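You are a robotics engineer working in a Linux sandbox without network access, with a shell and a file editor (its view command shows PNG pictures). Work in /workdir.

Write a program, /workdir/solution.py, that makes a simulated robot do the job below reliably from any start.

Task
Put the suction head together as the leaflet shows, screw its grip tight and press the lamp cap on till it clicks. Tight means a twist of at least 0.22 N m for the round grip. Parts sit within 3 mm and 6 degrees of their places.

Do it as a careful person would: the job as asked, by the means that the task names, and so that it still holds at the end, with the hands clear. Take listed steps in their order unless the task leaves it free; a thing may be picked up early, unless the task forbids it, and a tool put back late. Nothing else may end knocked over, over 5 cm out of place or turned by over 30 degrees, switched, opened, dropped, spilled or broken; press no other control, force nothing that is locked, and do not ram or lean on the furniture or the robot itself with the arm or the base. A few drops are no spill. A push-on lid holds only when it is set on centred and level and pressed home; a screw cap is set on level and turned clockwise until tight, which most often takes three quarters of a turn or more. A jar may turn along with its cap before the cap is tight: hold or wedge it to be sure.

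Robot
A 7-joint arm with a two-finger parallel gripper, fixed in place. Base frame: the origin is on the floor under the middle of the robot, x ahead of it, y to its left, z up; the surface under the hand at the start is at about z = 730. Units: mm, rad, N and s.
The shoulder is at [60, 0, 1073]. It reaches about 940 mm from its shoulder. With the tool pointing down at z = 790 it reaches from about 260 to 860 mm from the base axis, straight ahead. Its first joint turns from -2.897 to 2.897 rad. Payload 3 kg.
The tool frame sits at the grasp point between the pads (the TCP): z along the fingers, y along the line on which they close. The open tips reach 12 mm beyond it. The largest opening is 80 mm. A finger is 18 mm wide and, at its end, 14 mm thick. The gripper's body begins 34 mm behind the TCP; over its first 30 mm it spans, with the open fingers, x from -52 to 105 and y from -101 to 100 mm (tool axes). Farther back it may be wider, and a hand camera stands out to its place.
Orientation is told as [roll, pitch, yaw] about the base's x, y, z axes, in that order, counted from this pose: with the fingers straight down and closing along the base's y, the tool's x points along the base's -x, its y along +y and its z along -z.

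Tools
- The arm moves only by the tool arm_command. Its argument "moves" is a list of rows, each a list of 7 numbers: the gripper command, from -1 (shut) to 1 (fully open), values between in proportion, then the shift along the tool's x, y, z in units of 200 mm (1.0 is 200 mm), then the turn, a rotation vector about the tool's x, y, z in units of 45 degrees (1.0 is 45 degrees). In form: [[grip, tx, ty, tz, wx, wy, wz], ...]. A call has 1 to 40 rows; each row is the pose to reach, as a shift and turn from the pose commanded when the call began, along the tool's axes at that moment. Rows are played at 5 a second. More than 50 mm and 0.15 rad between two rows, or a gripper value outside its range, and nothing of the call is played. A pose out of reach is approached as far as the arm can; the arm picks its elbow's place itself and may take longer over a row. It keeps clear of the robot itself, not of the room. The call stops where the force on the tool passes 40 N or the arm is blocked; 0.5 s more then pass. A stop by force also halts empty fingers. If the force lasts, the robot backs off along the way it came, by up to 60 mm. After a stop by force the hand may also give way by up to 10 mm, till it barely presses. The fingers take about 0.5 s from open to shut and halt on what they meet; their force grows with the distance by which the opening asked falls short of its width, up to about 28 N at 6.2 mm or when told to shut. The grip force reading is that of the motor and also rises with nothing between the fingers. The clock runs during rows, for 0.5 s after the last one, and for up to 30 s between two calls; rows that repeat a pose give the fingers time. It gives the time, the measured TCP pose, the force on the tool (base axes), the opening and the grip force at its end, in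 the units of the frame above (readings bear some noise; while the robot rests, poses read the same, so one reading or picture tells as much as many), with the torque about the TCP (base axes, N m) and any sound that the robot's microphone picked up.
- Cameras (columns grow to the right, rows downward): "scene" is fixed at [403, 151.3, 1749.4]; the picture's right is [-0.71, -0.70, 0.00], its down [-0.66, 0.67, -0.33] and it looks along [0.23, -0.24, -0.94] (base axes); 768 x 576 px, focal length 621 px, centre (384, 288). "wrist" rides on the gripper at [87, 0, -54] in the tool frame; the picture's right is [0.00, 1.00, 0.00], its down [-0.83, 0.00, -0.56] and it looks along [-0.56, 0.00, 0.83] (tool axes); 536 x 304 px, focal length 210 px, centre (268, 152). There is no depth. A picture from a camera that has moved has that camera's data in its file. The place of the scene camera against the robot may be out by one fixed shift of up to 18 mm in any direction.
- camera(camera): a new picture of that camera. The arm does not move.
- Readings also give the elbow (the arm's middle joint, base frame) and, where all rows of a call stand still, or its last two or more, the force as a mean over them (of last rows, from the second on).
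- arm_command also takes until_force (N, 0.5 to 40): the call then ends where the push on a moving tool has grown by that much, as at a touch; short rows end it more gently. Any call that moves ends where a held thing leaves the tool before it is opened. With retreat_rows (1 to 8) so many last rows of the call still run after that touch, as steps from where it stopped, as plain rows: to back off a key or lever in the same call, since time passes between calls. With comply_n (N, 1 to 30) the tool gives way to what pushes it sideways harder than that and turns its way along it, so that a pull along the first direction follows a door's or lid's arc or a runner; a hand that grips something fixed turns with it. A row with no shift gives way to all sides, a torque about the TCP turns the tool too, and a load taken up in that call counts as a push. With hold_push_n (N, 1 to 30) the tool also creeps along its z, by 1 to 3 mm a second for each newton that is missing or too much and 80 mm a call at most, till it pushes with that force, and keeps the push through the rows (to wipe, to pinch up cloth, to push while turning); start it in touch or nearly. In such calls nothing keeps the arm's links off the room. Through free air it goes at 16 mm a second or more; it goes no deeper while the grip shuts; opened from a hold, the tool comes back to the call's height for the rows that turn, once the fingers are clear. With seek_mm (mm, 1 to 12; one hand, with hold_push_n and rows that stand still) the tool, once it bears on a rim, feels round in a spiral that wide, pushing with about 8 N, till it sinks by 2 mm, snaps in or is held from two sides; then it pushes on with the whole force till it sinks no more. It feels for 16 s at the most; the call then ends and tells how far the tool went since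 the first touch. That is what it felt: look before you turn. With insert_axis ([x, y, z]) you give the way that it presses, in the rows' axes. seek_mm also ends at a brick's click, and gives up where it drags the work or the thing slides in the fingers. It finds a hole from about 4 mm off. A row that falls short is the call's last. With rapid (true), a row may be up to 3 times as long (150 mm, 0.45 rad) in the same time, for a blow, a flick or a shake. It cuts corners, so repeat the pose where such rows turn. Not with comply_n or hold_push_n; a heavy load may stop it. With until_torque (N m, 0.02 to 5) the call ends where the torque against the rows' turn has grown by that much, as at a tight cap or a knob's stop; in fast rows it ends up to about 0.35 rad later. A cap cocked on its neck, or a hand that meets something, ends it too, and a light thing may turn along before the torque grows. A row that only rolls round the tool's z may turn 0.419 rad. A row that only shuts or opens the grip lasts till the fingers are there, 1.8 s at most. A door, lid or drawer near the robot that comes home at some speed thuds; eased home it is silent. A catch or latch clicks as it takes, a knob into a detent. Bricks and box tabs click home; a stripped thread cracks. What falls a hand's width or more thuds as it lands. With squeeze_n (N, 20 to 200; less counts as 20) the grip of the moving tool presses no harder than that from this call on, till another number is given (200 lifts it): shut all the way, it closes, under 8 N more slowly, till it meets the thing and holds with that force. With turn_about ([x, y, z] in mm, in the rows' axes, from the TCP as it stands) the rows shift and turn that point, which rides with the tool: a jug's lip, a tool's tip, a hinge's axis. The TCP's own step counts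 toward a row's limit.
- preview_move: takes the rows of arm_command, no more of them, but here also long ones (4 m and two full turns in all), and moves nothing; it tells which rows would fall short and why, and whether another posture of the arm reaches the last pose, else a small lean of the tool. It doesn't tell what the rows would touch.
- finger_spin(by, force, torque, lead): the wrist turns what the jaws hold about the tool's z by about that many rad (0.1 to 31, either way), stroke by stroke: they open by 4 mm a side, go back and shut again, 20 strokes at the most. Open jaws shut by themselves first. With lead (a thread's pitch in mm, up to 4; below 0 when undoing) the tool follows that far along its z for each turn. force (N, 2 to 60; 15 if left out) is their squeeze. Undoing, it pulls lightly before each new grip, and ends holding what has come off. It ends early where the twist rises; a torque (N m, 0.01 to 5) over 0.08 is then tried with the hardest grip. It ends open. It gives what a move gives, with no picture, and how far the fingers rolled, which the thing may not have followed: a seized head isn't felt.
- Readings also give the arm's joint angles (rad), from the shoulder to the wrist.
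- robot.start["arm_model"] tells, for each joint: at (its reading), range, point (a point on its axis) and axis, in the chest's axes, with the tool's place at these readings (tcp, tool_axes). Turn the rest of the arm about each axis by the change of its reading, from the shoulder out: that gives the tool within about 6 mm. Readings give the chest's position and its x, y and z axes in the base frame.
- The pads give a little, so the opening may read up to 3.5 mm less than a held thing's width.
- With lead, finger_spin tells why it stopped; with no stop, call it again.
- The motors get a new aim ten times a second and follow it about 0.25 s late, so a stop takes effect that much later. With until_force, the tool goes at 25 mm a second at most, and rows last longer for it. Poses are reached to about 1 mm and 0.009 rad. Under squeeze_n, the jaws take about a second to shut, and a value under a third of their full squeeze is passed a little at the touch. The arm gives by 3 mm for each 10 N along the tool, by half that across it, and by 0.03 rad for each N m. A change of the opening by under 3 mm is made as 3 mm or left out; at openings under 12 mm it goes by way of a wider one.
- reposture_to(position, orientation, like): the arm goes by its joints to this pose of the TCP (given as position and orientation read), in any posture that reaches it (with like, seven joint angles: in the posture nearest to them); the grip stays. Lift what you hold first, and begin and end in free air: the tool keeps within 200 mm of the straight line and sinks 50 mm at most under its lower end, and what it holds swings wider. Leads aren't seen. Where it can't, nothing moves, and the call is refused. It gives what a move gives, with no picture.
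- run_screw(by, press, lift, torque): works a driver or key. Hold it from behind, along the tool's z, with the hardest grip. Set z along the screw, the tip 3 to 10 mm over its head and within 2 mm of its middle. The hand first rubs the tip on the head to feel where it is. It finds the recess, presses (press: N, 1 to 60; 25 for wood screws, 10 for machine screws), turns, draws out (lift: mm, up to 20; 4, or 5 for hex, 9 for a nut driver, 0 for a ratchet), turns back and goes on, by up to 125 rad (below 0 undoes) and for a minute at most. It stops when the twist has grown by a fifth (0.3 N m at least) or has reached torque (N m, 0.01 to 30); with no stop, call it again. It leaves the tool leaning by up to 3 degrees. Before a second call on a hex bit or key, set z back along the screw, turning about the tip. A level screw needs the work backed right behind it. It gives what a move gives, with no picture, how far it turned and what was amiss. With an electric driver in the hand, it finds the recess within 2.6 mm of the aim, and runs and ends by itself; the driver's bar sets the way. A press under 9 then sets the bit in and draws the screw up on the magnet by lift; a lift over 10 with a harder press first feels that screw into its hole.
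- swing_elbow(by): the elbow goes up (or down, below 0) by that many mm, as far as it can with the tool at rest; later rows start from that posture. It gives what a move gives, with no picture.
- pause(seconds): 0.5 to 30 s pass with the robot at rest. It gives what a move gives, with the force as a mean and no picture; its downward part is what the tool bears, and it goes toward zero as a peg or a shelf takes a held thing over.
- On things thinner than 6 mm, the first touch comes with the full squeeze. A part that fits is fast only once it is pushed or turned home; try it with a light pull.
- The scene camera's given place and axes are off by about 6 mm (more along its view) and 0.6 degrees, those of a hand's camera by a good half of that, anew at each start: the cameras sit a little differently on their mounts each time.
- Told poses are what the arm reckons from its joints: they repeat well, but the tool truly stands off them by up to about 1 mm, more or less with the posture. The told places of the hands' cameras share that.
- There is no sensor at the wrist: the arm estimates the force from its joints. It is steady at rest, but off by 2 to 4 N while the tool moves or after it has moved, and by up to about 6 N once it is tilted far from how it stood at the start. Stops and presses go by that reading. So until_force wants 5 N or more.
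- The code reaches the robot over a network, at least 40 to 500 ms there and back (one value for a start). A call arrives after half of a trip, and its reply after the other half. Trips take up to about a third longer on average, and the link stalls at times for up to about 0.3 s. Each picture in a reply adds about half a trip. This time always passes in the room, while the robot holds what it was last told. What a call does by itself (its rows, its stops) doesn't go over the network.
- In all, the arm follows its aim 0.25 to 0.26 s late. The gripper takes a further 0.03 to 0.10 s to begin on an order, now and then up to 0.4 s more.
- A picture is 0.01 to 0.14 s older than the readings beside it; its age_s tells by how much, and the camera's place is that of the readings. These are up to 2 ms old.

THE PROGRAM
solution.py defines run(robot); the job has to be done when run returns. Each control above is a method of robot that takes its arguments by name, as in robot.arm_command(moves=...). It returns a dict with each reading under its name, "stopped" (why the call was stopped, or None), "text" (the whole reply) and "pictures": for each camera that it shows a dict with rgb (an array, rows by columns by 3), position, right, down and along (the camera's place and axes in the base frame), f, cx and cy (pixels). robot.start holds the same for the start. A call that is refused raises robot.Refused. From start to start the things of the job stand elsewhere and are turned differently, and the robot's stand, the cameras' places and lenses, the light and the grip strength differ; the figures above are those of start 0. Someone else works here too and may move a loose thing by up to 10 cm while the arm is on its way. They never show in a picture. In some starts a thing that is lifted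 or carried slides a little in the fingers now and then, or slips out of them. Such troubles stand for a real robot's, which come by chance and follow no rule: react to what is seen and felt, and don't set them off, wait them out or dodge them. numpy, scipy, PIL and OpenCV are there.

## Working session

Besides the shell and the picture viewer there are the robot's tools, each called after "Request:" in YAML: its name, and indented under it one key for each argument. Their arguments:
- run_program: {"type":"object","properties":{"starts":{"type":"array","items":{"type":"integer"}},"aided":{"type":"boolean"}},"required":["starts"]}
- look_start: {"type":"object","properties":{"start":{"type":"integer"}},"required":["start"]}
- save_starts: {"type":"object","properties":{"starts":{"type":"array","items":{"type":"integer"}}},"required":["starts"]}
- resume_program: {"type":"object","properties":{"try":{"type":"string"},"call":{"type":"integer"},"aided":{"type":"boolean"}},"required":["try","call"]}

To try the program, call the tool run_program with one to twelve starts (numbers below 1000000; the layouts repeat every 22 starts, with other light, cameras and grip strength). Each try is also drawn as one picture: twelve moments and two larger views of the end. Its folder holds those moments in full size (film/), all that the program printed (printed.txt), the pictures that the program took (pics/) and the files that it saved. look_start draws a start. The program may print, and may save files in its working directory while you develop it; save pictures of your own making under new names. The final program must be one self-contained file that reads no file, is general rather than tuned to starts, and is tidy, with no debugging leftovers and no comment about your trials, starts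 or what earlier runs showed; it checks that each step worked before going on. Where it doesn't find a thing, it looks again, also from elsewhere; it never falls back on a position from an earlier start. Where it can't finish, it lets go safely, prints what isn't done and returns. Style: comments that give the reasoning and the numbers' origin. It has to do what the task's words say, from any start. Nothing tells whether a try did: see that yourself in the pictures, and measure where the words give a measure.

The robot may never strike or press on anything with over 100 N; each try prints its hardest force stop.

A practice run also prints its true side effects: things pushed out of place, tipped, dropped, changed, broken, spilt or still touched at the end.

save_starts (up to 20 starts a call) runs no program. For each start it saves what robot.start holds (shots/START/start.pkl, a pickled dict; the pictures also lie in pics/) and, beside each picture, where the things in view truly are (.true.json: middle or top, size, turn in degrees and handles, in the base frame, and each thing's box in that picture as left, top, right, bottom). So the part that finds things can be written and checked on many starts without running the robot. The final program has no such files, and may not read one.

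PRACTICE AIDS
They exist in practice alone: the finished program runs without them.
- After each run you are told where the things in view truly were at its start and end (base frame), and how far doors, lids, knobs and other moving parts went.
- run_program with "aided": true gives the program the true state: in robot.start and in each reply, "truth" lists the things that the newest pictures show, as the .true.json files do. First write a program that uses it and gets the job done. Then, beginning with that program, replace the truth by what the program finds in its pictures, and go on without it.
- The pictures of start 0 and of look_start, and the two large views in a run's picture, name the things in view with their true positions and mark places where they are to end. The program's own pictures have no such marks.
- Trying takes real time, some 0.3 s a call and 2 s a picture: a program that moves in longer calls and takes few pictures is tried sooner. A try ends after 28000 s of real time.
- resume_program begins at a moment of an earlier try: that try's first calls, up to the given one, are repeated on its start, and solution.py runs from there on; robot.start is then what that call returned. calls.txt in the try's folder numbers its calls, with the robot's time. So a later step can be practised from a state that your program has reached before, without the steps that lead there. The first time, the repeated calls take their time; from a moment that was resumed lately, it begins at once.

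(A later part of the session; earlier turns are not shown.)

```bash
cd /workdir; cat src/25_colours.py src/30_shapes.py src/35_models.py
```

```text
# ----------------------------------------------------------------------------------------------
# Colours. Pictures are first scaled so that the board reads BOARD_RGB, which takes out the
# camera's cast. A colour is then one or more spans of ln(G/R), ln(B/G) and ln(brightness).
# ----------------------------------------------------------------------------------------------

BOARD_RGB = np.array([62.0, 84.0, 90.0])
ANY = (-9, 9)
NEUTRAL = (-0.09, 0.14), (-0.15, 0.1)
COLOURS = dict(
    white=[(*NEUTRAL, (3.7, 9))],
    grey=[(*NEUTRAL, (3.8, 9))],
    dark=[(*NEUTRAL, (0, 4.35))],
    ribs=[(*NEUTRAL, (0, 4.7))],
    metal=[(*NEUTRAL, ANY)],
    red=[((-9, -0.42), (-0.28, 0.2), ANY)],
    blue=[((0.25, 9), (0.19, 9), ANY)],
    yellow=[((-0.26, 0.1), (-9, -0.52), ANY)],
    orange=[((-0.8, -0.28), (-9, -0.5), ANY)],
    # Glossy parts also mirror the wood under them, and they go pale in the lamp's glare.
    green=[((0.53, 9), (-9, -0.1), ANY), ((0.1, 9), (-9, -0.31), ANY), ((0.1, 9), (-9, -0.06), (4.7, 9))],
    copper=[((-0.8, -0.32), (-0.8, -0.2), ANY), ((-0.8, -0.1), (-0.9, -0.4), (5.0, 9))],
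    board=[((0.16, 0.42), (-0.06, 0.18), ANY)],
    table=[((-0.3, -0.08), (-0.46, -0.2), ANY), ((0.3, 0.55), (-0.34, -0.14), ANY)])    # wood, mat
COLOUR = {name: index for index, name in enumerate(COLOURS)}
GREYS = slice(0, 5)
SOFTNESS = 0.05, 0.05, 0.2                      # about twice the grain of each measure


def colour_scores(image):
    """For each colour and pixel: from 1, well inside the colour's spans, to -1, well outside."""
    image = np.maximum(image, 0) + 5            # the 5 calms the grain of dark pixels
    logs = np.log(image)
    measures = logs[..., 1] - logs[..., 0], logs[..., 2] - logs[..., 1], np.log(image.mean(-1))

    def depth_in(spans):
        return np.min([np.minimum(m - low, high - m) / soft
                       for m, (low, high), soft in zip(measures, spans, SOFTNESS)], 0)

    scores = np.array([np.max([depth_in(spans) for spans in choices], 0)
                       for choices in COLOURS.values()], np.float32).clip(-1, 1)
    scores[COLOUR['metal']] = scores[COLOUR['metal']].clip(-0.3, 1)     # it mirrors anything
    return scores


# ----------------------------------------------------------------------------------------------
# Shapes: every thing is a few rods and boxes in its own frame, with the origin under its middle.
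# ----------------------------------------------------------------------------------------------

def spread(low, high, gap):
    """Middles of equal steps of about that gap, and the step's length."""
    count = max(1, int(round((high - low) / gap)))
    return low + (np.arange(count) + 0.5) * (high - low) / count, (high - low) / count


def slab(origin, rays, low, high):
    """Where rays enter and leave the space between two planes, as multiples of the rays."""
    rays = np.where(np.abs(rays) < 1e-9, 1e-9, rays)
    a, b = (low - origin) / rays, (high - origin) / rays
    return np.minimum(a, b), np.maximum(a, b)


class Rod:
    """An upright cylinder. One of no height is a mark on a face, such as a hole's mouth."""

    def __init__(self, radius, z0, z1, colour, x=0.0, top=None):
        self.radius, self.colour, self.top = radius, colour, top or colour
        self.flat = z1 == z0
        z0, z1 = (z0 - 0.1, z1 + 0.1) if self.flat else (z0, z1)
        self.axis = np.array([x, 0.0, 0.0])
        self.low, self.high = np.array([x - radius, -radius, z0]), np.array([x + radius, radius, z1])

    def ring(self, count):
        angles = (np.arange(count) + 0.5) * 2 * np.pi / count
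        return np.stack([np.cos(angles), np.sin(angles), 0 * angles], 1)

    def corners(self):
        return np.vstack([self.axis + self.radius * self.ring(16) + z * UP
                          for z in (self.low[2], self.high[2])])

    def faces(self, gap):
        """Yields (points, normals, area for each point, colour)."""
        out = self.ring(max(6, int(2 * np.pi * self.radius / gap)))
        heights, step = spread(self.low[2], self.high[2], gap)
        for z in [] if self.flat else heights:
            yield (self.axis + self.radius * out + z * UP, out,
                   2 * np.pi * self.radius * step / len(out), self.colour)
        radii, step = spread(0, self.radius, gap)
        for r in radii:
            out = self.ring(max(3, int(2 * np.pi * r / gap)))
            for z, side, colour in ((self.low[2], -1, self.colour), (self.high[2], 1, self.top)):
                yield (self.axis + r * out + z * UP, 0 * out + side * UP,
                       2 * np.pi * r * step / len(out), colour)

    def edges(self, eye, gap):
        """Yields (points, tangents) of the rims and of the outline as seen from the eye."""
        out = self.ring(max(20, int(2 * np.pi * self.radius / gap)))
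        lower = max(self.low[2], 1.5)           # every part's foot has a chamfer of that height
        for z in [(self.low[2] + self.high[2]) / 2] if self.flat else [lower, self.high[2]]:
            yield self.axis + self.radius * out + z * UP, np.cross(UP, out)
        away = eye[:2] - self.axis[:2]
        if not self.flat and norm(away) > 1.5 * self.radius:
            heights = spread(lower, self.high[2], gap)[0][:, None] * UP
            for side in (1, -1):
                angle = np.arctan2(away[1], away[0]) + side * np.arccos(self.radius / norm(away))
                foot = self.axis + self.radius * np.array([np.cos(angle), np.sin(angle), 0])
                yield foot + heights, 0 * heights + UP

    def distance(self, points):
        out = np.stack([norm(points[..., :2] - self.axis[:2], axis=-1) - self.radius,
                        np.maximum(self.low[2] - points[..., 2], points[..., 2] - self.high[2])], -1)
        return norm(np.maximum(out, 0), axis=-1) + np.minimum(out.max(-1), 0)

    def crossing(self, origin, rays):
        enter, leave = slab(origin[2], rays[:, 2], self.low[2], self.high[2])
        o, d = origin[:2] - self.axis[:2], rays[:, :2]
        a, b = (d * d).sum(1) + 1e-12, d @ o
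        root = np.sqrt(np.maximum(b * b - a * (o @ o - self.radius ** 2), 0))
        return np.maximum(enter, (-b - root) / a), np.minimum(leave, (-b + root) / a)


class Box:
    """A box given by its spans along x, y and z. One of no height is a mark on a face."""

    def __init__(self, xs, ys, zs, colour):
        self.colour = colour
        self.flat = zs[0] == zs[1]
        spans = np.sort([xs, ys, np.add(zs, (-0.1, 0.1)) if self.flat else zs], axis=1).astype(float)
        self.low, self.high = spans[:, 0], spans[:, 1]

    def corners(self):
        return np.array(list(itertools.product(*zip(self.low, self.high))))

    def grid(self, gap, fixed):
        """Points over the axes that are not fixed, and the measure that each stands for."""
        spans = [([fixed[k]], 1) if k in fixed else spread(self.low[k], self.high[k], gap)
                 for k in range(3)]
        points = np.stack(np.meshgrid(*[s[0] for s in spans]), -1).reshape(-1, 3)
        return points, np.prod([s[1] for s in spans])

    def faces(self, gap):
        for k in [2] if self.flat else range(3):
            for side, bound in ((-1, self.low), (1, self.high)):
                points, area = self.grid(gap, {k: bound[k]})
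                yield points, 0 * points + side * np.eye(3)[k], area, self.colour

    def edges(self, eye, gap):
        for k in range(2 if self.flat else 3):
            i, j = [n for n in range(3) if n != k]
            bounds = [(self.low[n], self.high[n]) for n in (i, j)]
            if self.flat:
                bounds[1] = [np.mean(bounds[1])]
            for a, b in itertools.product(*bounds):
                points = self.grid(gap, {i: a, j: b})[0]
                yield points, 0 * points + np.eye(3)[k]

    def distance(self, points):
        out = np.maximum(self.low - points, points - self.high)
        return norm(np.maximum(out, 0), axis=-1) + np.minimum(out.max(-1), 0)

    def crossing(self, origin, rays):
        enter, leave = slab(origin, rays, self.low, self.high)
        return enter.max(1), leave.min(1)


class Plate(Box):
    """A box whose outline has its two top corners rounded by 6 mm."""

    def edges(self, eye, gap):
        for points, tangents in super().edges(eye, gap):
            out = points - np.clip(points, self.low + [0, 6, 0], self.high - [0, 6, 6])
            corner = (np.abs(out[:, 1:]) > 0).all(1)
            points[corner] += 6 * unit(out[corner]) - out[corner]
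            keep = ~corner | (tangents[:, 0] == 0)
            tangents[corner] = np.cross([1, 0, 0], unit(out[corner]))
            yield points[keep], tangents[keep]


class Shape:
    def __init__(self, *solids):
        self.solids = solids
        self.corners = np.vstack([s.corners() for s in solids])
        self.low, self.high = self.corners.min(0), self.corners.max(0)
        self.middle, self.reach = (self.low + self.high) / 2, norm(self.high - self.low) / 2
        self.round = all(isinstance(s, Rod) for s in solids)
        self.colours = {s.colour for s in solids}
        self.skins = {}

    def skin(self, gap):
        """Points on the outer surface with their normals, areas and colours."""
        if gap not in self.skins:
            rows = [(p, n, np.full(len(p), a), np.full(len(p), COLOUR[c]))
                    for s in self.solids for p, n, a, c in s.faces(gap)]
            points, normals, areas, colours = (np.concatenate(r) for r in zip(*rows))
            outer = self.distance(points + 0.05 * normals) > 0
            self.skins[gap] = points[outer], normals[outer], areas[outer], colours[outer]
        return self.skins[gap]

    def crust(self):
        """Points all over the surface and close together on the edges, to test for clashes."""
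        rims = [points for solid in self.solids for points, _ in solid.edges(solid.low + 99 * UP, 3)]
        return np.vstack([self.skin(7 + self.reach // 60)[0], *rims])

    def distance(self, points):
        return np.min([s.distance(points) for s in self.solids], axis=0)

    def resting_up(self, up):
        """Of the directions that point up when the shape lies on a side, the one nearest to this."""
        if self.round:
            return unit(up * ([0, 0, 1] if abs(up[2]) > 0.7 else [1, 1, 0]))
        return unit(up * (np.abs(up) == np.abs(up).max()))

    def hides(self, eye, points):
        """Which points have a solid between them and the eye (both in the shape's frame)."""
        rays = points - eye
        slack = 0.8 / norm(rays, axis=1)        # a point on the surface does not hide itself
        hidden = np.zeros(len(points), bool)
        for solid in self.solids:
            if not solid.flat:
                enter, leave = solid.crossing(eye, rays)
                hidden |= np.minimum(leave, 1) - np.maximum(enter, 0) > slack
        return hidden

    def edges(self, eye, gap):
        """The edges that show from the eye: points and tangents."""
        rows = [edge for solid in self.solids for edge in solid.edges(eye, gap)]
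        points, tangents = (np.vstack(r) for r in zip(*rows))
        shown = ~self.hides(eye, points)
        return points[shown], tangents[shown]


class Thing:
    """A shape at a place."""

    def __init__(self, shape, frame, kind=None):
        self.shape, self.frame, self.kind = shape, frame, kind

    def at(self, frame):
        return Thing(self.shape, frame, self.kind)

    @property
    def middle(self):
        return apply(self.frame, self.shape.middle)

    @property
    def top(self):
        return apply(self.frame, self.shape.corners)[:, 2].max()

    @property
    def bottom(self):
        return apply(self.frame, self.shape.corners)[:, 2].min()


def hidden(eye, points, things):
    """Which points lie behind one of the things, as seen from the eye."""
    out = np.zeros(len(points), bool)
    rays = unit(points - eye)
    for thing in things:
        if (norm(np.cross(rays, thing.middle - eye), axis=1) < thing.shape.reach).any():
            back = inverse(thing.frame)
            out |= thing.shape.hides(apply(back, eye), apply(back, points))
    return out


# ----------------------------------------------------------------------------------------------
# The kit, measured in the hand camera's pictures
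# ----------------------------------------------------------------------------------------------

TABLE_Z, BOARD_Z = 730.0, 738.0

# The chassis: x runs from the cup's end to the cells' end, z counts from the board.
DECK, LEDGE, POST_TOP = 32.0, 24.0, 110.0
CUP_X, MOUNT_X, POST_X, PANEL_X = -87.0, -41.0, -12.8, 118.0
CELL_XS = [8.0 + 21.0 * k for k in range(5)]
PEG_X = 75.0

SHAPES = dict(
    chassis=Shape(
        Box((-145, 145), (-55, 55), (0, 7), 'dark'),
        Box((-126, 126), (-33, 33), (7, LEDGE), 'grey'),
        Box((-112, 112), (-25, 25), (LEDGE, DECK), 'grey'),
        Rod(4, DECK, POST_TOP, 'metal', x=POST_X),
        Rod(21.4, DECK, DECK, 'dark', x=CUP_X), Rod(19.4, DECK, DECK, 'dark', x=MOUNT_X),
        *[Rod(9.3, DECK, DECK, 'dark', x=x) for x in CELL_XS],
        *[Box((s * 113.7, s * 122.4), (-29.5, 29.5), (LEDGE, LEDGE), 'dark') for s in (1, -1)]),
    cover=Shape(
        Box((-112.4, 112.4), (-29, 29), (0, 67.8), 'grey'), Rod(5.1, 67.8, 67.8, 'dark', x=POST_X),
        Rod(4, 67.8, 72.5, 'grey', x=PEG_X), Rod(2.7, 75, 75, 'grey', x=PEG_X),
        *[Box((x - 100, x - 97), (-16, 16), (67.8, 67.8), 'dark') for x in range(0, 41, 8)]),
    panel=Shape(Plate((-3.7, 3.7), (-29, 29), (0, 85), 'orange')),
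    cup=Shape(Rod(21, 0, 42, 'blue'), Rod(18, 42, 42, 'blue')),
    mount=Shape(Rod(19, 0, 28, 'red'), Rod(15.5, 28, 28, 'red')),
    impeller=Shape(Rod(20, 0, 13.2, 'yellow'), *[Rod(r, 13.2, 13.2, 'yellow') for r in (3.6, 18.2)]),
    bar=Shape(Box((-56, 56), (-13.3, 13.3), (0, 13), 'dark'),
              Box((-48.5, 48.5), (-4.2, 4.2), (13, 13), 'copper')),
    cell=Shape(Rod(9, 0, 63.6, 'green'), Rod(3.9, 63.6, 65.2, 'grey')),
    cap=Shape(Rod(7.9, 0, 12.8, 'green'), Rod(4.5, 0, 0, 'green')),
    grip=Shape(Rod(20.6, 0, 6.8, 'orange'), Rod(18.1, 6.8, 47.2, 'ribs'), Rod(18.1, 47.2, 52.2, 'grey')),
    filter=Shape(Rod(16.5, 0, 44.5, 'white'), Rod(17.3, 44.5, 55, 'dark')),
    motor=Shape(Rod(14.9, 0, 38, 'metal', top='grey'), Rod(2.9, 38, 55, 'metal')))


# The loose parts, in the order in which they are looked for (large and plain ones first): how
# many there are, and the colour that gives each away.
KIT = dict(cover=(1, 'grey'), panel=(2, 'orange'), cup=(1, 'blue'), mount=(1, 'red'),
           impeller=(1, 'yellow'), bar=(1, 'copper'), cell=(5, 'green'), cap=(1, 'green'),
           grip=(1, 'orange'), filter=(1, 'white'), motor=(1, 'grey'))

# What is fixed on and round the board, in the frame that the chassis has at the start.
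BOARD_MIDDLE, BOARD_HALF = np.array([0.0, 20.0]), np.array([420.0, 160.0])
WORK_LOW, WORK_HIGH = np.array([-560.0, -370.0]), np.array([540.0, 330.0])     # where parts may be
FIXTURES = dict(
    rack=(Shape(Box((-112, 112), (-15, 15), (0, 16), 'white')), pose([286, 20, 0])),
    stand=(Shape(Box((-41, 41), (-36, 36), (0, 14), 'white')), pose([-240, 112.5, 0])),
    label=(Shape(Box((-56, 56), (-12, 12), (-1, 0), 'white')), pose([0, -128, 0])))
PANEL_SLOTS = [(-270, 112.5, 0), (-210, 112.5, 0)]                             # in the stand
# The leaflet leans back by 32 degrees on a foot behind the board; its place along the board varies.
LEAFLET = Shape(Box((-215, 215), (0, 322), (-30, 0), 'white')), pose([0, 206, -8], about(0, rad(59)))
LEAFLET_FOOT = Shape(Box((-218, 218), (0, 200), (0, 3), 'grey')), pose([0, 206, -8])


# Where the jaws may take each part: the span of its height, and the turns (degrees) of the line
# of closing from the part's y axis, each with the width that the jaws then meet.
HOLDS = dict(
    cup=((2, 42), {0: 42}), mount=((2, 28), {0: 38}), motor=((2, 38), {0: 30}),
    filter=((44.5, 55), {0: 35}), impeller=((0, 13), {0: 40}), cell=((2, 63.5), {0: 18}),
    grip=((8, 52), {0: 36}), cap=((0, 13), {0: 16}), bar=((0, 13), {0: 27, 180: 27}),
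    cover=((40, 68), {0: 58, 180: 58}), panel=((45, 80), {90: 8, 270: 8, 0: 58, 180: 58}))

# The leaflet's steps: the part, its place along the chassis, the heights of its foot when it is
# home and when it first meets its seat (felt by lowering it), and the part that it goes into,
# if that is not the chassis.
Step = collections.namedtuple('Step', 'kind x home mouth host', defaults=[None])
STEPS = [Step('mount', MOUNT_X, 13.5, DECK), Step('cup', CUP_X, 13.5, DECK),
         Step('motor', MOUNT_X, 17, 42, 'mount'), Step('filter', CUP_X, 17, 56, 'cup'),
         Step('impeller', MOUNT_X, 56, 73, 'motor'),
         *[Step('cell', x, 13.7, DECK) for x in CELL_XS], Step('bar', CELL_XS[2], 73.2, 79),
         Step('panel', -PANEL_X, 10, LEDGE), Step('panel', PANEL_X, 10, LEDGE),
         Step('cover', 0, 24.3, 95), Step('grip', POST_X, 92, POST_TOP),
         Step('cap', PEG_X, 92, 99, 'cover')]
THREAD, PITCH = 4.8, 1.25                       # the grip rests this far up on its M8 thread

# The hand in the tool frame: its palm widens in steps toward the wrist; beside it are a plug's
# box and, on a stalk, the camera, which sits at EYE and looks along GAZE.
PALM = Shape(
    *[Box((-x, x), (-102, 102), zs, 'white')
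      for x, zs in ((19.5, (-34, -44)), (22, (-44, -54)), (27, (-54, -88)), (33, (-88, -107)))],
    Rod(48, -260, -107, 'white'), Box((-52, -20), (-18, 18), (-44, -80), 'dark'),
    Box((66, 105), (-22, 22), (-34, -76), 'dark'), Box((52, 75), (-15, 15), (-56, -85), 'dark'),
    Box((25, 52), (-15, 15), (-72, -98), 'dark'))
EYE, GAZE = np.array([87.0, 0.0, -54.0]), unit(np.array([-0.562, 0.0, 0.827]))
CAMERA = pose(EYE, np.stack([[0, 1, 0], np.cross(GAZE, [0, 1, 0]), GAZE], 1))
PAD_HALF, PAD_BACK, PAD_TIP = 9.0, -5.0, 12.0


@functools.lru_cache
def hand(opening):
    return Shape(*fingers(opening).solids, *PALM.solids)


@functools.lru_cache
def fingers(opening):
    """Both cranked fingers in the tool frame: pad, two steps of the crank, and root."""
    steps = [(PAD_HALF, 0, 14, PAD_BACK, PAD_TIP), (10, 7, 21, -13, -5),
             (11, 12, 28, -24, -13), (12, 4, 28, -36, -24)]
    return Shape(*[Box((-x, x), (s * (opening / 2 + y0), s * (opening / 2 + y1)), (z0, z1), 'dark')
                   for x, y0, y1, z0, z1 in steps for s in (1, -1)])
```

```bash
cd /workdir; cat src/40_fit.py src/50_find.py
```

```text
# ----------------------------------------------------------------------------------------------
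# Pictures, and the exact fit of a shape to their edges
# ----------------------------------------------------------------------------------------------

class View:
    """A picture with its camera's pose, whose axes point right, down and along the view."""

    def __init__(self, picture, frame, hand=None, gain=1.0):
        self.frame = frame
        self.focal = picture['f']
        self.centre = np.array([picture['cx'], picture['cy']]) - 0.5
        self.image = cv2.GaussianBlur((picture['rgb'] * gain).astype(np.float32), (0, 0), 0.7)
        self.size = np.array(self.image.shape[1::-1])
        self.hand = hand                        # the fingers, which show in the hand camera
        self.rims_only = False                  # whether fits leave out edges that run down the picture

    def colours(self):
        return colour_scores(self.image)

    @property
    def eye(self):
        return self.frame[:3, 3]

    def project(self, points):
        local = (points - self.eye) @ self.frame[:3, :3]
        return self.centre + self.focal * local[..., :2] / np.maximum(local[..., 2:], 1.0)

    def rays(self, pixels):
        flat = (pixels - self.centre) / self.focal
        return np.concatenate([flat, np.ones_like(flat[..., :1])], -1) @ self.frame[:3, :3].T

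    def shows(self, pixels, border=0):
        return ((pixels >= border) & (pixels <= self.size - 1 - border)).all(-1)

    def sample(self, pixels):
        if not len(pixels):
            return np.zeros(pixels.shape[:2] + (3,))
        pixels = pixels.astype(np.float32)
        return cv2.remap(self.image, pixels[..., 0], pixels[..., 1], cv2.INTER_CUBIC,
                         borderMode=cv2.BORDER_REPLICATE)

    def sees(self, points, things):
        """Which points are in the picture, and neither behind a thing nor behind the fingers."""
        seen = self.shows(self.project(points), 3)
        seen[seen] = ~hidden(self.eye, points[seen], [*things, self.hand] if self.hand else things)
        return seen

    def shows_well(self, thing, others):
        corners = apply(thing.frame, thing.shape.corners)
        return norm(thing.middle - self.eye) < 330 and self.sees(corners, others).mean() > 0.75


class EdgeMatch:
    """The edges of a thing in one view, each matched to the nearest clear edge of the picture."""

    def __init__(self, view, thing, others, search):
        depth = max(norm(thing.middle - view.eye), 60)
        gap = max(2.5 * depth / view.focal, thing.shape.reach / 40)
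        points, tangents = thing.shape.edges(apply(inverse(thing.frame), view.eye), gap)
        points, tangents = apply(thing.frame, points), tangents @ thing.frame[:3, :3].T
        pixels = view.project(points)
        along = view.project(points + 0.1 * tangents) - pixels
        keep = view.sees(points, others) & (norm(along, axis=1) > 0.02 * view.focal / depth)
        if view.rims_only:
            keep &= np.abs(unit(along)[:, 0]) > 0.45
        self.points, pixels, along = points[keep], pixels[keep], unit(along[keep])
        across = along[:, ::-1] * [1, -1]
        # How far an edge moves across itself in the picture for each mm that its point moves.
        local = (self.points - view.eye) @ view.frame[:3, :3]
        inward = -(across * local[:, :2]).sum(1, keepdims=True) / local[:, 2:]
        self.slope = np.hstack([across, inward]) * view.focal / local[:, 2:] @ view.frame[:3, :3].T
        # The change of colour over one pixel, in quarter-pixel steps across each edge.
        steps = np.arange(-search - 0.75, search + 0.76, 0.25)
        line = pixels[:, None] + steps[:, None] * across[:, None]
        colours = sum(view.sample(line + k * along[:, None]) for k in (-1, 0, 1)) / 3
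        change, steps = norm(colours[:, 4:] - colours[:, :-4], axis=2), steps[3:-3]
        left, here, right = change[:, :-2], change[:, 1:-1], change[:, 2:]
        peaks = here * ((here >= left) & (here > right))
        pick = np.arange(len(pixels)), (np.sqrt(peaks) * np.exp(-(steps / search) ** 2)).argmax(1)
        bend = np.minimum(left[pick] - 2 * here[pick] + right[pick], -1e-6)
        between = np.clip((left[pick] - right[pick]) / bend / 2, -0.5, 0.5)
        self.offset, self.strength, self.profile = steps[pick[1]] + 0.25 * between, peaks[pick], here

    def weights(self, scale):
        """Faint edges (grain gives up to 3 grey levels a pixel) and far ones count for little."""
        return np.clip((self.strength - 2.5) / 5, 0, 1) / (1 + (self.offset / scale) ** 2) ** 2

    def rows(self, pivot):
        """The offsets' change with a shift of the thing and with its turn about the pivot."""
        return np.hstack([self.slope, np.cross(self.points - pivot, self.slope)])


def nudged(frame, steps, pivot):
    """The frame after a shift and a turn about the pivot (six numbers), or after each of many."""
    turns = rotation(steps[..., 3:])
    out = np.tile(np.eye(4), steps.shape[:-1] + (1, 1))
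    out[..., :3, :3] = turns @ frame[:3, :3]
    out[..., :3, 3] = pivot + turns @ (frame[:3, 3] - pivot) + steps[..., :3]
    return out


def best_of(score, spread, rounds, count):
    """Random search for six numbers round zero, narrowing on the best eighth of each round."""
    centre = np.zeros(6)
    for _ in range(rounds):
        tries = centre + spread * RANDOM.normal(size=(count, 6)) * (np.arange(count) > 0)[:, None]
        best = tries[np.argsort(-score(tries))[:count // 8]]
        centre, spread = best.mean(0), 0.3 * spread + 0.7 * best.std(0)
    return centre


def fit_edges(thing, views, others, slack, axes=np.eye(3), pivot=None, wide=0):
    """Moves a thing onto its edges in the views.

    slack: how far it may plausibly be from where it is now, as three shifts (mm) along the
    axes and three turns (degrees) about them, through the pivot. Zero holds it fast.
    wide: first search so many pixels for the pose that has most edges, not the nearest ones.
    """
    pivot = thing.middle if pivot is None else pivot
    basis = np.kron(np.eye(2), axes) * np.r_[slack[:3], rad(slack[3:])]
    moved, amount = thing, np.zeros(6)
    for search in [wide, wide] * bool(wide) + [2.5, 2, 1.5, 1.5]:
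        matches = [EdgeMatch(view, moved, others, search) for view in views]
        rows = np.vstack([m.rows(pivot + (basis @ amount)[:3]) for m in matches]) @ basis
        if search == wide:
            profiles = np.sqrt(np.minimum(np.vstack([m.profile for m in matches]), 20))

            def score(tries):
                at = (4 * (tries @ rows.T + search) + 0.5).clip(0, 8 * search).astype(int)
                return profiles[np.arange(len(rows)), at].sum(1) - ((amount + tries) ** 2).sum(1)

            amount = amount + best_of(score, 1.0, rounds=7, count=400)
        else:
            offsets = np.concatenate([m.offset for m in matches])
            weighted = rows.T * np.concatenate([m.weights(0.7 * search) for m in matches])
            amount = amount + np.linalg.solve(weighted @ rows + np.eye(6), weighted @ offsets - amount)
        moved = thing.at(nudged(thing.frame, basis @ amount, pivot))
    return moved


def edge_support(thing, views, others):
    """For each edge point that should show, from 0 to 1: whether the pictures have it there."""
    return np.concatenate([EdgeMatch(view, thing, others, 1.5).weights(1.2) for view in views])


def agreement(thing, views, others):
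    """The share of its edges that the pictures have: 0.55 to 0.9 when right, about 0.2 by chance."""
    support = edge_support(thing, views, others)
    return support.sum() / (len(support) + 3)


# ----------------------------------------------------------------------------------------------
# Finding things: a pose is good where the shape's skin falls on its own colours in every view.
# ----------------------------------------------------------------------------------------------

def silhouette(view, thing, rim):
    mask = np.zeros(view.size[::-1], np.uint8)
    for solid in thing.shape.solids:
        corners = view.project(apply(thing.frame, solid.corners()))
        outline = cv2.convexHull(corners.clip(-2e4, 2e4).round().astype(np.int32))
        cv2.fillConvexPoly(mask, outline, 1)
        cv2.polylines(mask, [outline], True, 1, rim)
    return mask > 0


class Evidence:
    """The colours of some views, without what the fingers and the known things explain."""

    def __init__(self, views, known):
        self.views, self.known = views, []
        self.maps = [view.colours.copy() for view in views]
        for view, scores in zip(views, self.maps):
            # The floor and the walls are grey too, so greys count only over the table.
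            table = (scores[[COLOUR['board'], COLOUR['table']]].max(0) > 0).astype(np.uint8)
            table = cv2.findNonZero(cv2.erode(table, np.ones((7, 7))))
            if table is not None:
                scores[GREYS] *= cv2.fillConvexPoly(np.zeros_like(scores[0]), cv2.convexHull(table), 1)
            scores[:, silhouette(view, view.hand, 7)] = 0
        for thing in known:
            self.explain(thing)

    def explain(self, thing):
        """Blanks a thing out; in front of a grey one, other colours still tell of something else."""
        self.known.append(thing)
        plain = thing.kind != 'leaflet' and all(COLOUR[c] < GREYS.stop for c in thing.shape.colours)
        for view, scores in zip(self.views, self.maps):
            mask = silhouette(view, thing, 3)
            scores[:, mask] = np.maximum(scores[:, mask], 0) * plain
            scores[GREYS, mask] = 0

    def score(self, shape, frames, coarse=1):
        """For each frame: the skin's pixels on its colours less those off them, and all its pixels."""
        points, normals, areas, colours = shape.skin(coarse * max(3, round(shape.reach / 8)))
        points, frames = (points - shape.middle).astype(np.float32), frames @ pose(shape.middle)
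        total, seen = np.zeros(len(frames)), np.zeros(len(frames))
        for view, scores in zip(self.views, self.maps):
            local = (inverse(view.frame) @ frames).astype(np.float32)
            near = view.shows(view.project(frames[:, :3, 3]), -view.focal * shape.reach / 100)
            near &= norm(local[:, :3, 3], axis=1) < 650     # farther off, a cell is under 6 pixels wide
            turns, shifts = local[near, :3, :3], local[near, :3, 3]
            x, y, depth = (turns[:, k] @ points.T + shifts[:, k:k + 1] for k in range(3))
            eyes = -np.einsum('nij,ni->nj', turns, shifts)
            facing = (eyes @ normals.T - (normals * points).sum(1)) / norm(eyes, axis=1, keepdims=True)
            column, row = ((view.focal * v / np.maximum(depth, 1) + c + 0.5).astype(int)
                           for v, c in zip((x, y), view.centre))
            inside = (column > 0) & (column < view.size[0]) & (row > 0) & (row < view.size[1])
            pixels = inside * np.maximum(facing, 0) * areas * (view.focal / np.maximum(depth, 60)) ** 2
            votes = pixels * scores[colours, row * inside, column * inside]
            total[near] += votes.sum(1)
            seen[near] += np.abs(votes).sum(1)
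        return total, seen

    def settle(self, thing, spread, rounds=4, count=60):
        """Random search round a pose; spread: three shifts (mm) and three turns (degrees)."""
        step = best_of(lambda steps: self.score(thing.shape, nudged(thing.frame, steps, thing.middle))[0],
                       np.r_[spread[:3], rad(spread[3:])], rounds, count)
        return thing.at(nudged(thing.frame, step, thing.middle))

    def rays_on(self, colour, count):
        """Eyes and directions of rays through unexplained pixels of a colour, picked at random."""
        eyes, rays = [], []
        for view, scores in zip(self.views, self.maps):
            patches = cv2.erode((scores[colour] > 0.3).astype(np.uint8), np.ones((3, 3)))
            pixels = np.argwhere(patches)[:, ::-1].astype(float)
            eyes.append(np.tile(view.eye, (len(pixels), 1)))
            rays.append(view.rays(pixels))
        eyes, rays = np.vstack(eyes), np.vstack(rays)
        downward = np.flatnonzero(rays[:, 2] < -0.3)
        pick = RANDOM.choice(downward, count) if len(downward) else downward
        return eyes[pick], rays[pick]


class Bench:
    """The board with its fixtures, and the table under it."""

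    def __init__(self, frame):
        self.frame = frame
        self.fixtures = [Thing(shape, frame @ place, kind) for kind, (shape, place) in FIXTURES.items()]

    def add_leaflet(self, views):
        shape, place = LEAFLET
        slides = [self.frame @ pose([u, 0, 0]) for u in range(-200, 300, 4)]
        totals = Evidence(views, []).score(shape, np.array(slides) @ place)[0]
        slide = slides[totals.argmax()]
        self.fixtures += [Thing(shape, slide @ place, 'leaflet'),
                          Thing(LEAFLET_FOOT[0], slide @ LEAFLET_FOOT[1], 'foot')]

    def local(self, points):
        return apply(inverse(self.frame), points)

    def beyond_board(self, points):
        return (np.abs(self.local(points)[..., :2] - BOARD_MIDDLE) - BOARD_HALF).max(-1)

    def floor(self, points):
        return self.frame[2, 3] + np.where(self.beyond_board(points) > 0, TABLE_Z - BOARD_Z, 0)

    def within(self, points):
        flat = self.local(points)[..., :2]
        return ((flat > WORK_LOW) & (flat < WORK_HIGH)).all(-1)

    def resting(self, thing):
        """The thing laid flat on the side that is most nearly down, on the board or the table."""
        turn = thing.frame[:3, :3]
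        up = thing.shape.resting_up(turn[2])
        flat = thing.at(nudged(thing.frame, np.r_[0, 0, 0, swing(turn @ up, UP)], thing.middle))
        return flat.at(shifted(flat.frame, (self.floor(flat.middle) - flat.bottom) * UP))


def guesses(kind, side, evidence, bench, count=6000):
    """Poses at rest on one side, each putting a point of the skin on a pixel of its colour."""
    shape, key = SHAPES[kind], COLOUR[KIT[kind][1]]
    points, normals, _, colours = shape.skin(3.0)
    points, normals = points[colours == key] @ side.T, normals[colours == key] @ side.T
    eyes, rays = evidence.rays_on(key, count)
    spins = rotation(RANDOM.uniform(0, 2 * np.pi, (count, 1)) * UP)[:len(eyes)]
    tries = RANDOM.integers(len(points), size=(len(eyes), 4))       # take one that faces the eye
    facing = -np.einsum('nij,nkj,ni->nk', spins, normals[tries], rays)
    offsets = np.einsum('nij,nj->ni', spins, points[tries[np.arange(len(eyes)), facing.argmax(1)]])
    frames = np.tile(np.eye(4), (len(eyes), 1, 1))
    frames[:, :3, :3] = spins @ side
    floor, lift = BOARD_Z, -(shape.corners @ side[2]).min()
    for _ in range(2):
        reach = (floor + lift + offsets[:, 2] - eyes[:, 2]) / rays[:, 2]
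        frames[:, :3, 3] = eyes + reach[:, None] * rays - offsets
        floor = bench.floor((frames @ [*shape.middle, 1])[:, :3])
    return frames[bench.within(frames[:, :3, 3])]


def rough_places(kind, evidence, bench, near, radius, hints):
    """The few best places by colour for each side that may be down, best first, with their scores."""
    shape = SHAPES[kind]
    found = [Thing(shape, frame, kind) for frame in hints]
    for side in [np.eye(3), about(1, np.pi / 2), about(0, np.pi)] + [about(0, np.pi / 2)] * (not shape.round):
        frames = guesses(kind, side, evidence, bench)
        middles = (frames @ [*shape.middle, 1])[:, :3]
        close = np.flatnonzero(norm(middles[:, :2] - near[:2], axis=1) < radius)
        close = close[np.argsort(-evidence.score(shape, frames[close], coarse=3)[0])[:500]]
        frames, middles = frames[close], middles[close]
        totals = evidence.score(shape, frames)[0]
        for _ in range(3 if shape.round else 6):
            if np.any(totals > -np.inf):
                best = totals.argmax()
                found.append(evidence.settle(Thing(shape, frames[best], kind), (3, 3, 0.3, 0, 0, 8)))
                axes = [2] if shape.round else [0, 1]
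                alike = (np.abs((frames * frames[best])[:, :3, axes].sum(1)) > 0.9).all(1)
                totals[alike & (norm(middles - middles[best], axis=1) < 15)] = -np.inf
    totals, seen = evidence.score(shape, np.reshape([thing.frame for thing in found], (-1, 4, 4)))
    return [(totals[n], found[n]) for n in np.argsort(-totals) if totals[n] > 0.3 * seen[n] > 0]


def pin_down(roughs, evidence, bench):
    """The exact pose of a part from rough ones: either end first, flat or leaning on something.

    Edges that are there count for a pose and missing ones against it; colours count a little.
    Parts are set out upright and flat, so any other pose has to fit better to be believed.
    """
    def rated(thing, slack):
        thing = fit_edges(thing, evidence.views, evidence.known, slack, wide=5)
        value = ((edge_support(thing, evidence.views, evidence.known) - 0.3).sum()
                 + evidence.score(thing.shape, thing.frame[None])[0][0] / 25)
        return value + 0.1 * abs(value) * (lean(thing.frame) < rad(45)), thing

    ways = [bench.resting(rough) for rough in roughs]
    ways += [way.at(nudged(way.frame, np.r_[0, 0, 0, np.pi * way.frame[:3, 0]], way.middle))
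             for way in ways if way.frame[2, 2] < -0.5]
    ways += [way.at(nudged(way.frame, np.r_[0, 0, 0, np.pi * UP], way.middle)) for way in ways
             if not way.shape.round or abs(way.frame[2, 2]) < 0.5]
    ways = sorted((rated(way, (2, 2, 0.5, 0, 0, 4)) for way in ways), key=lambda way: -way[0])
    for _, way in ways[:2]:
        way = evidence.settle(way, (3, 3, 3, 10, 10, 3))
        for _ in range(2):
            value, way = rated(way, (2, 2, 2, 8, 8, 3))
        if angle_between(way.frame[:3, 2], bench.resting(way).frame[:3, 2]) > rad(4):
            ways.append((value - 0.15 * abs(value), way))
    return max(ways, key=lambda way: way[0])[1]


def find(kind, evidence, bench, near=np.zeros(2), radius=np.inf, hints=(), least=0.35):
    """The best place for a part of that kind among what is unexplained, or None."""
    places = rough_places(kind, evidence, bench, near, radius, hints)
    for _ in range(3):
        if not places:
            break
        total, first = places[0]
        here = [item for item in places if norm((item[1].middle - first.middle)[:2]) < first.shape.reach]
        places = [item for item in places if not any(item is other for other in here)]
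        sides = {tuple(np.round(thing.frame[2, :3] if not thing.shape.round else thing.frame[2, 2:3])): thing
                 for score, thing in here[::-1] if score > 0.6 * total}
        thing = pin_down(sides.values(), evidence, bench)
        dbg('  find', kind, thing, total, agreement(thing, evidence.views, evidence.known))
        if agreement(thing, evidence.views, evidence.known) > least:
            return thing
    return None


def find_board(picture):
    """The board's pose in the scene camera's picture, good to 30 mm, or None."""
    axes = np.stack([picture['right'], picture['down'], picture['along']], 1)
    view = View(picture, pose(picture['position'], axes))
    xs, ys = np.meshgrid(np.arange(-200, 1200, 4.0), np.arange(-1000, 1200, 4.0))
    pixels = view.project(np.stack([xs, ys, 0 * xs + BOARD_Z], -1))
    teal = (colour_scores(view.sample(pixels))[COLOUR['board']] > -0.2) & view.shows(pixels)
    teal = cv2.morphologyEx(teal.astype(np.uint8), cv2.MORPH_OPEN, np.ones((5, 5)))
    _, labels, stats, _ = cv2.connectedComponentsWithStats(teal)
    teal = (teal > 0) & (stats[labels, cv2.CC_STAT_AREA] > 300)     # the arm may cut it in pieces
    if not teal.any():
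        return None
    middle, size, angle = cv2.minAreaRect(np.stack([xs[teal], ys[teal]], 1).astype(np.float32))
    turn = about(2, rad(angle + 90 * (size[0] < size[1])))
    if turn[:2, 1] @ middle < 0:                # its y axis points away from the robot
        turn = turn @ about(2, np.pi)
    dbg('board', middle, size, angle)
    whole = np.abs(np.sort(size)[::-1] - 2 * BOARD_HALF).max() < 100
    return pose([*middle, BOARD_Z], turn) @ pose([*-BOARD_MIDDLE, 0]) if whole else None


def white_balance(image):
    """The gains that bring the board in this picture to BOARD_RGB."""
    return BOARD_RGB / np.median(image[colour_scores(image)[COLOUR['board']] > -0.5], 0)


def calibrate(chassis, views):
    """Finds the chassis and the hand camera's pose in the tool frame together, from several sides."""
    # Each view by itself sees the chassis shifted by the mount's error, which turns with the hand.
    rough = Evidence(views, []).settle(chassis, (15, 15, 0, 0, 0, 1), rounds=6, count=80)
    alone = [fit_edges(rough, [view], [], (6, 6, 4, 0, 0, 1), wide=14).frame for view in views]
    rows = np.vstack([np.hstack([np.eye(3), -view.frame[:3, :3]]) for view in views])
    seen = np.concatenate([frame[:3, 3] for frame in alone]) - np.tile([0, 0, BOARD_Z], len(views))
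    step = np.linalg.solve(rows.T @ rows + np.diag([0, 0, 10, 0.01, 0.01, 0.01]), rows.T @ seen)
    chassis.frame = pose(step[:3] + BOARD_Z * UP, alone[0][:3, :3])
    mount = inverse(views[0].hand.frame) @ views[0].frame @ pose(step[3:])
    firmness = np.diag(np.r_[[1e-3] * 3, 1e9, 1e9, 1, [1e-2] * 3, [1e3] * 3])   # the chassis is level
    for search in (3, 3, 2, 2, 1.5, 1.5):
        normal, right = firmness.copy(), np.zeros(12)
        for view in views:
            view.frame = view.hand.frame @ mount
            match = EdgeMatch(view, chassis, [], search)
            own = -match.rows(view.eye) @ np.kron(np.eye(2), view.frame[:3, :3])
            rows = np.hstack([match.rows(chassis.middle), own])
            weighted = rows.T * match.weights(0.7 * search)
            normal, right = normal + weighted @ rows, right + weighted @ match.offset
        step = np.linalg.solve(normal, right)
        chassis.frame = nudged(chassis.frame, step[:6], chassis.middle)
        mount = mount @ pose(step[6:9], rotation(step[9:]))
    for view in views:
        view.frame = view.hand.frame @ mount
    return mount
```

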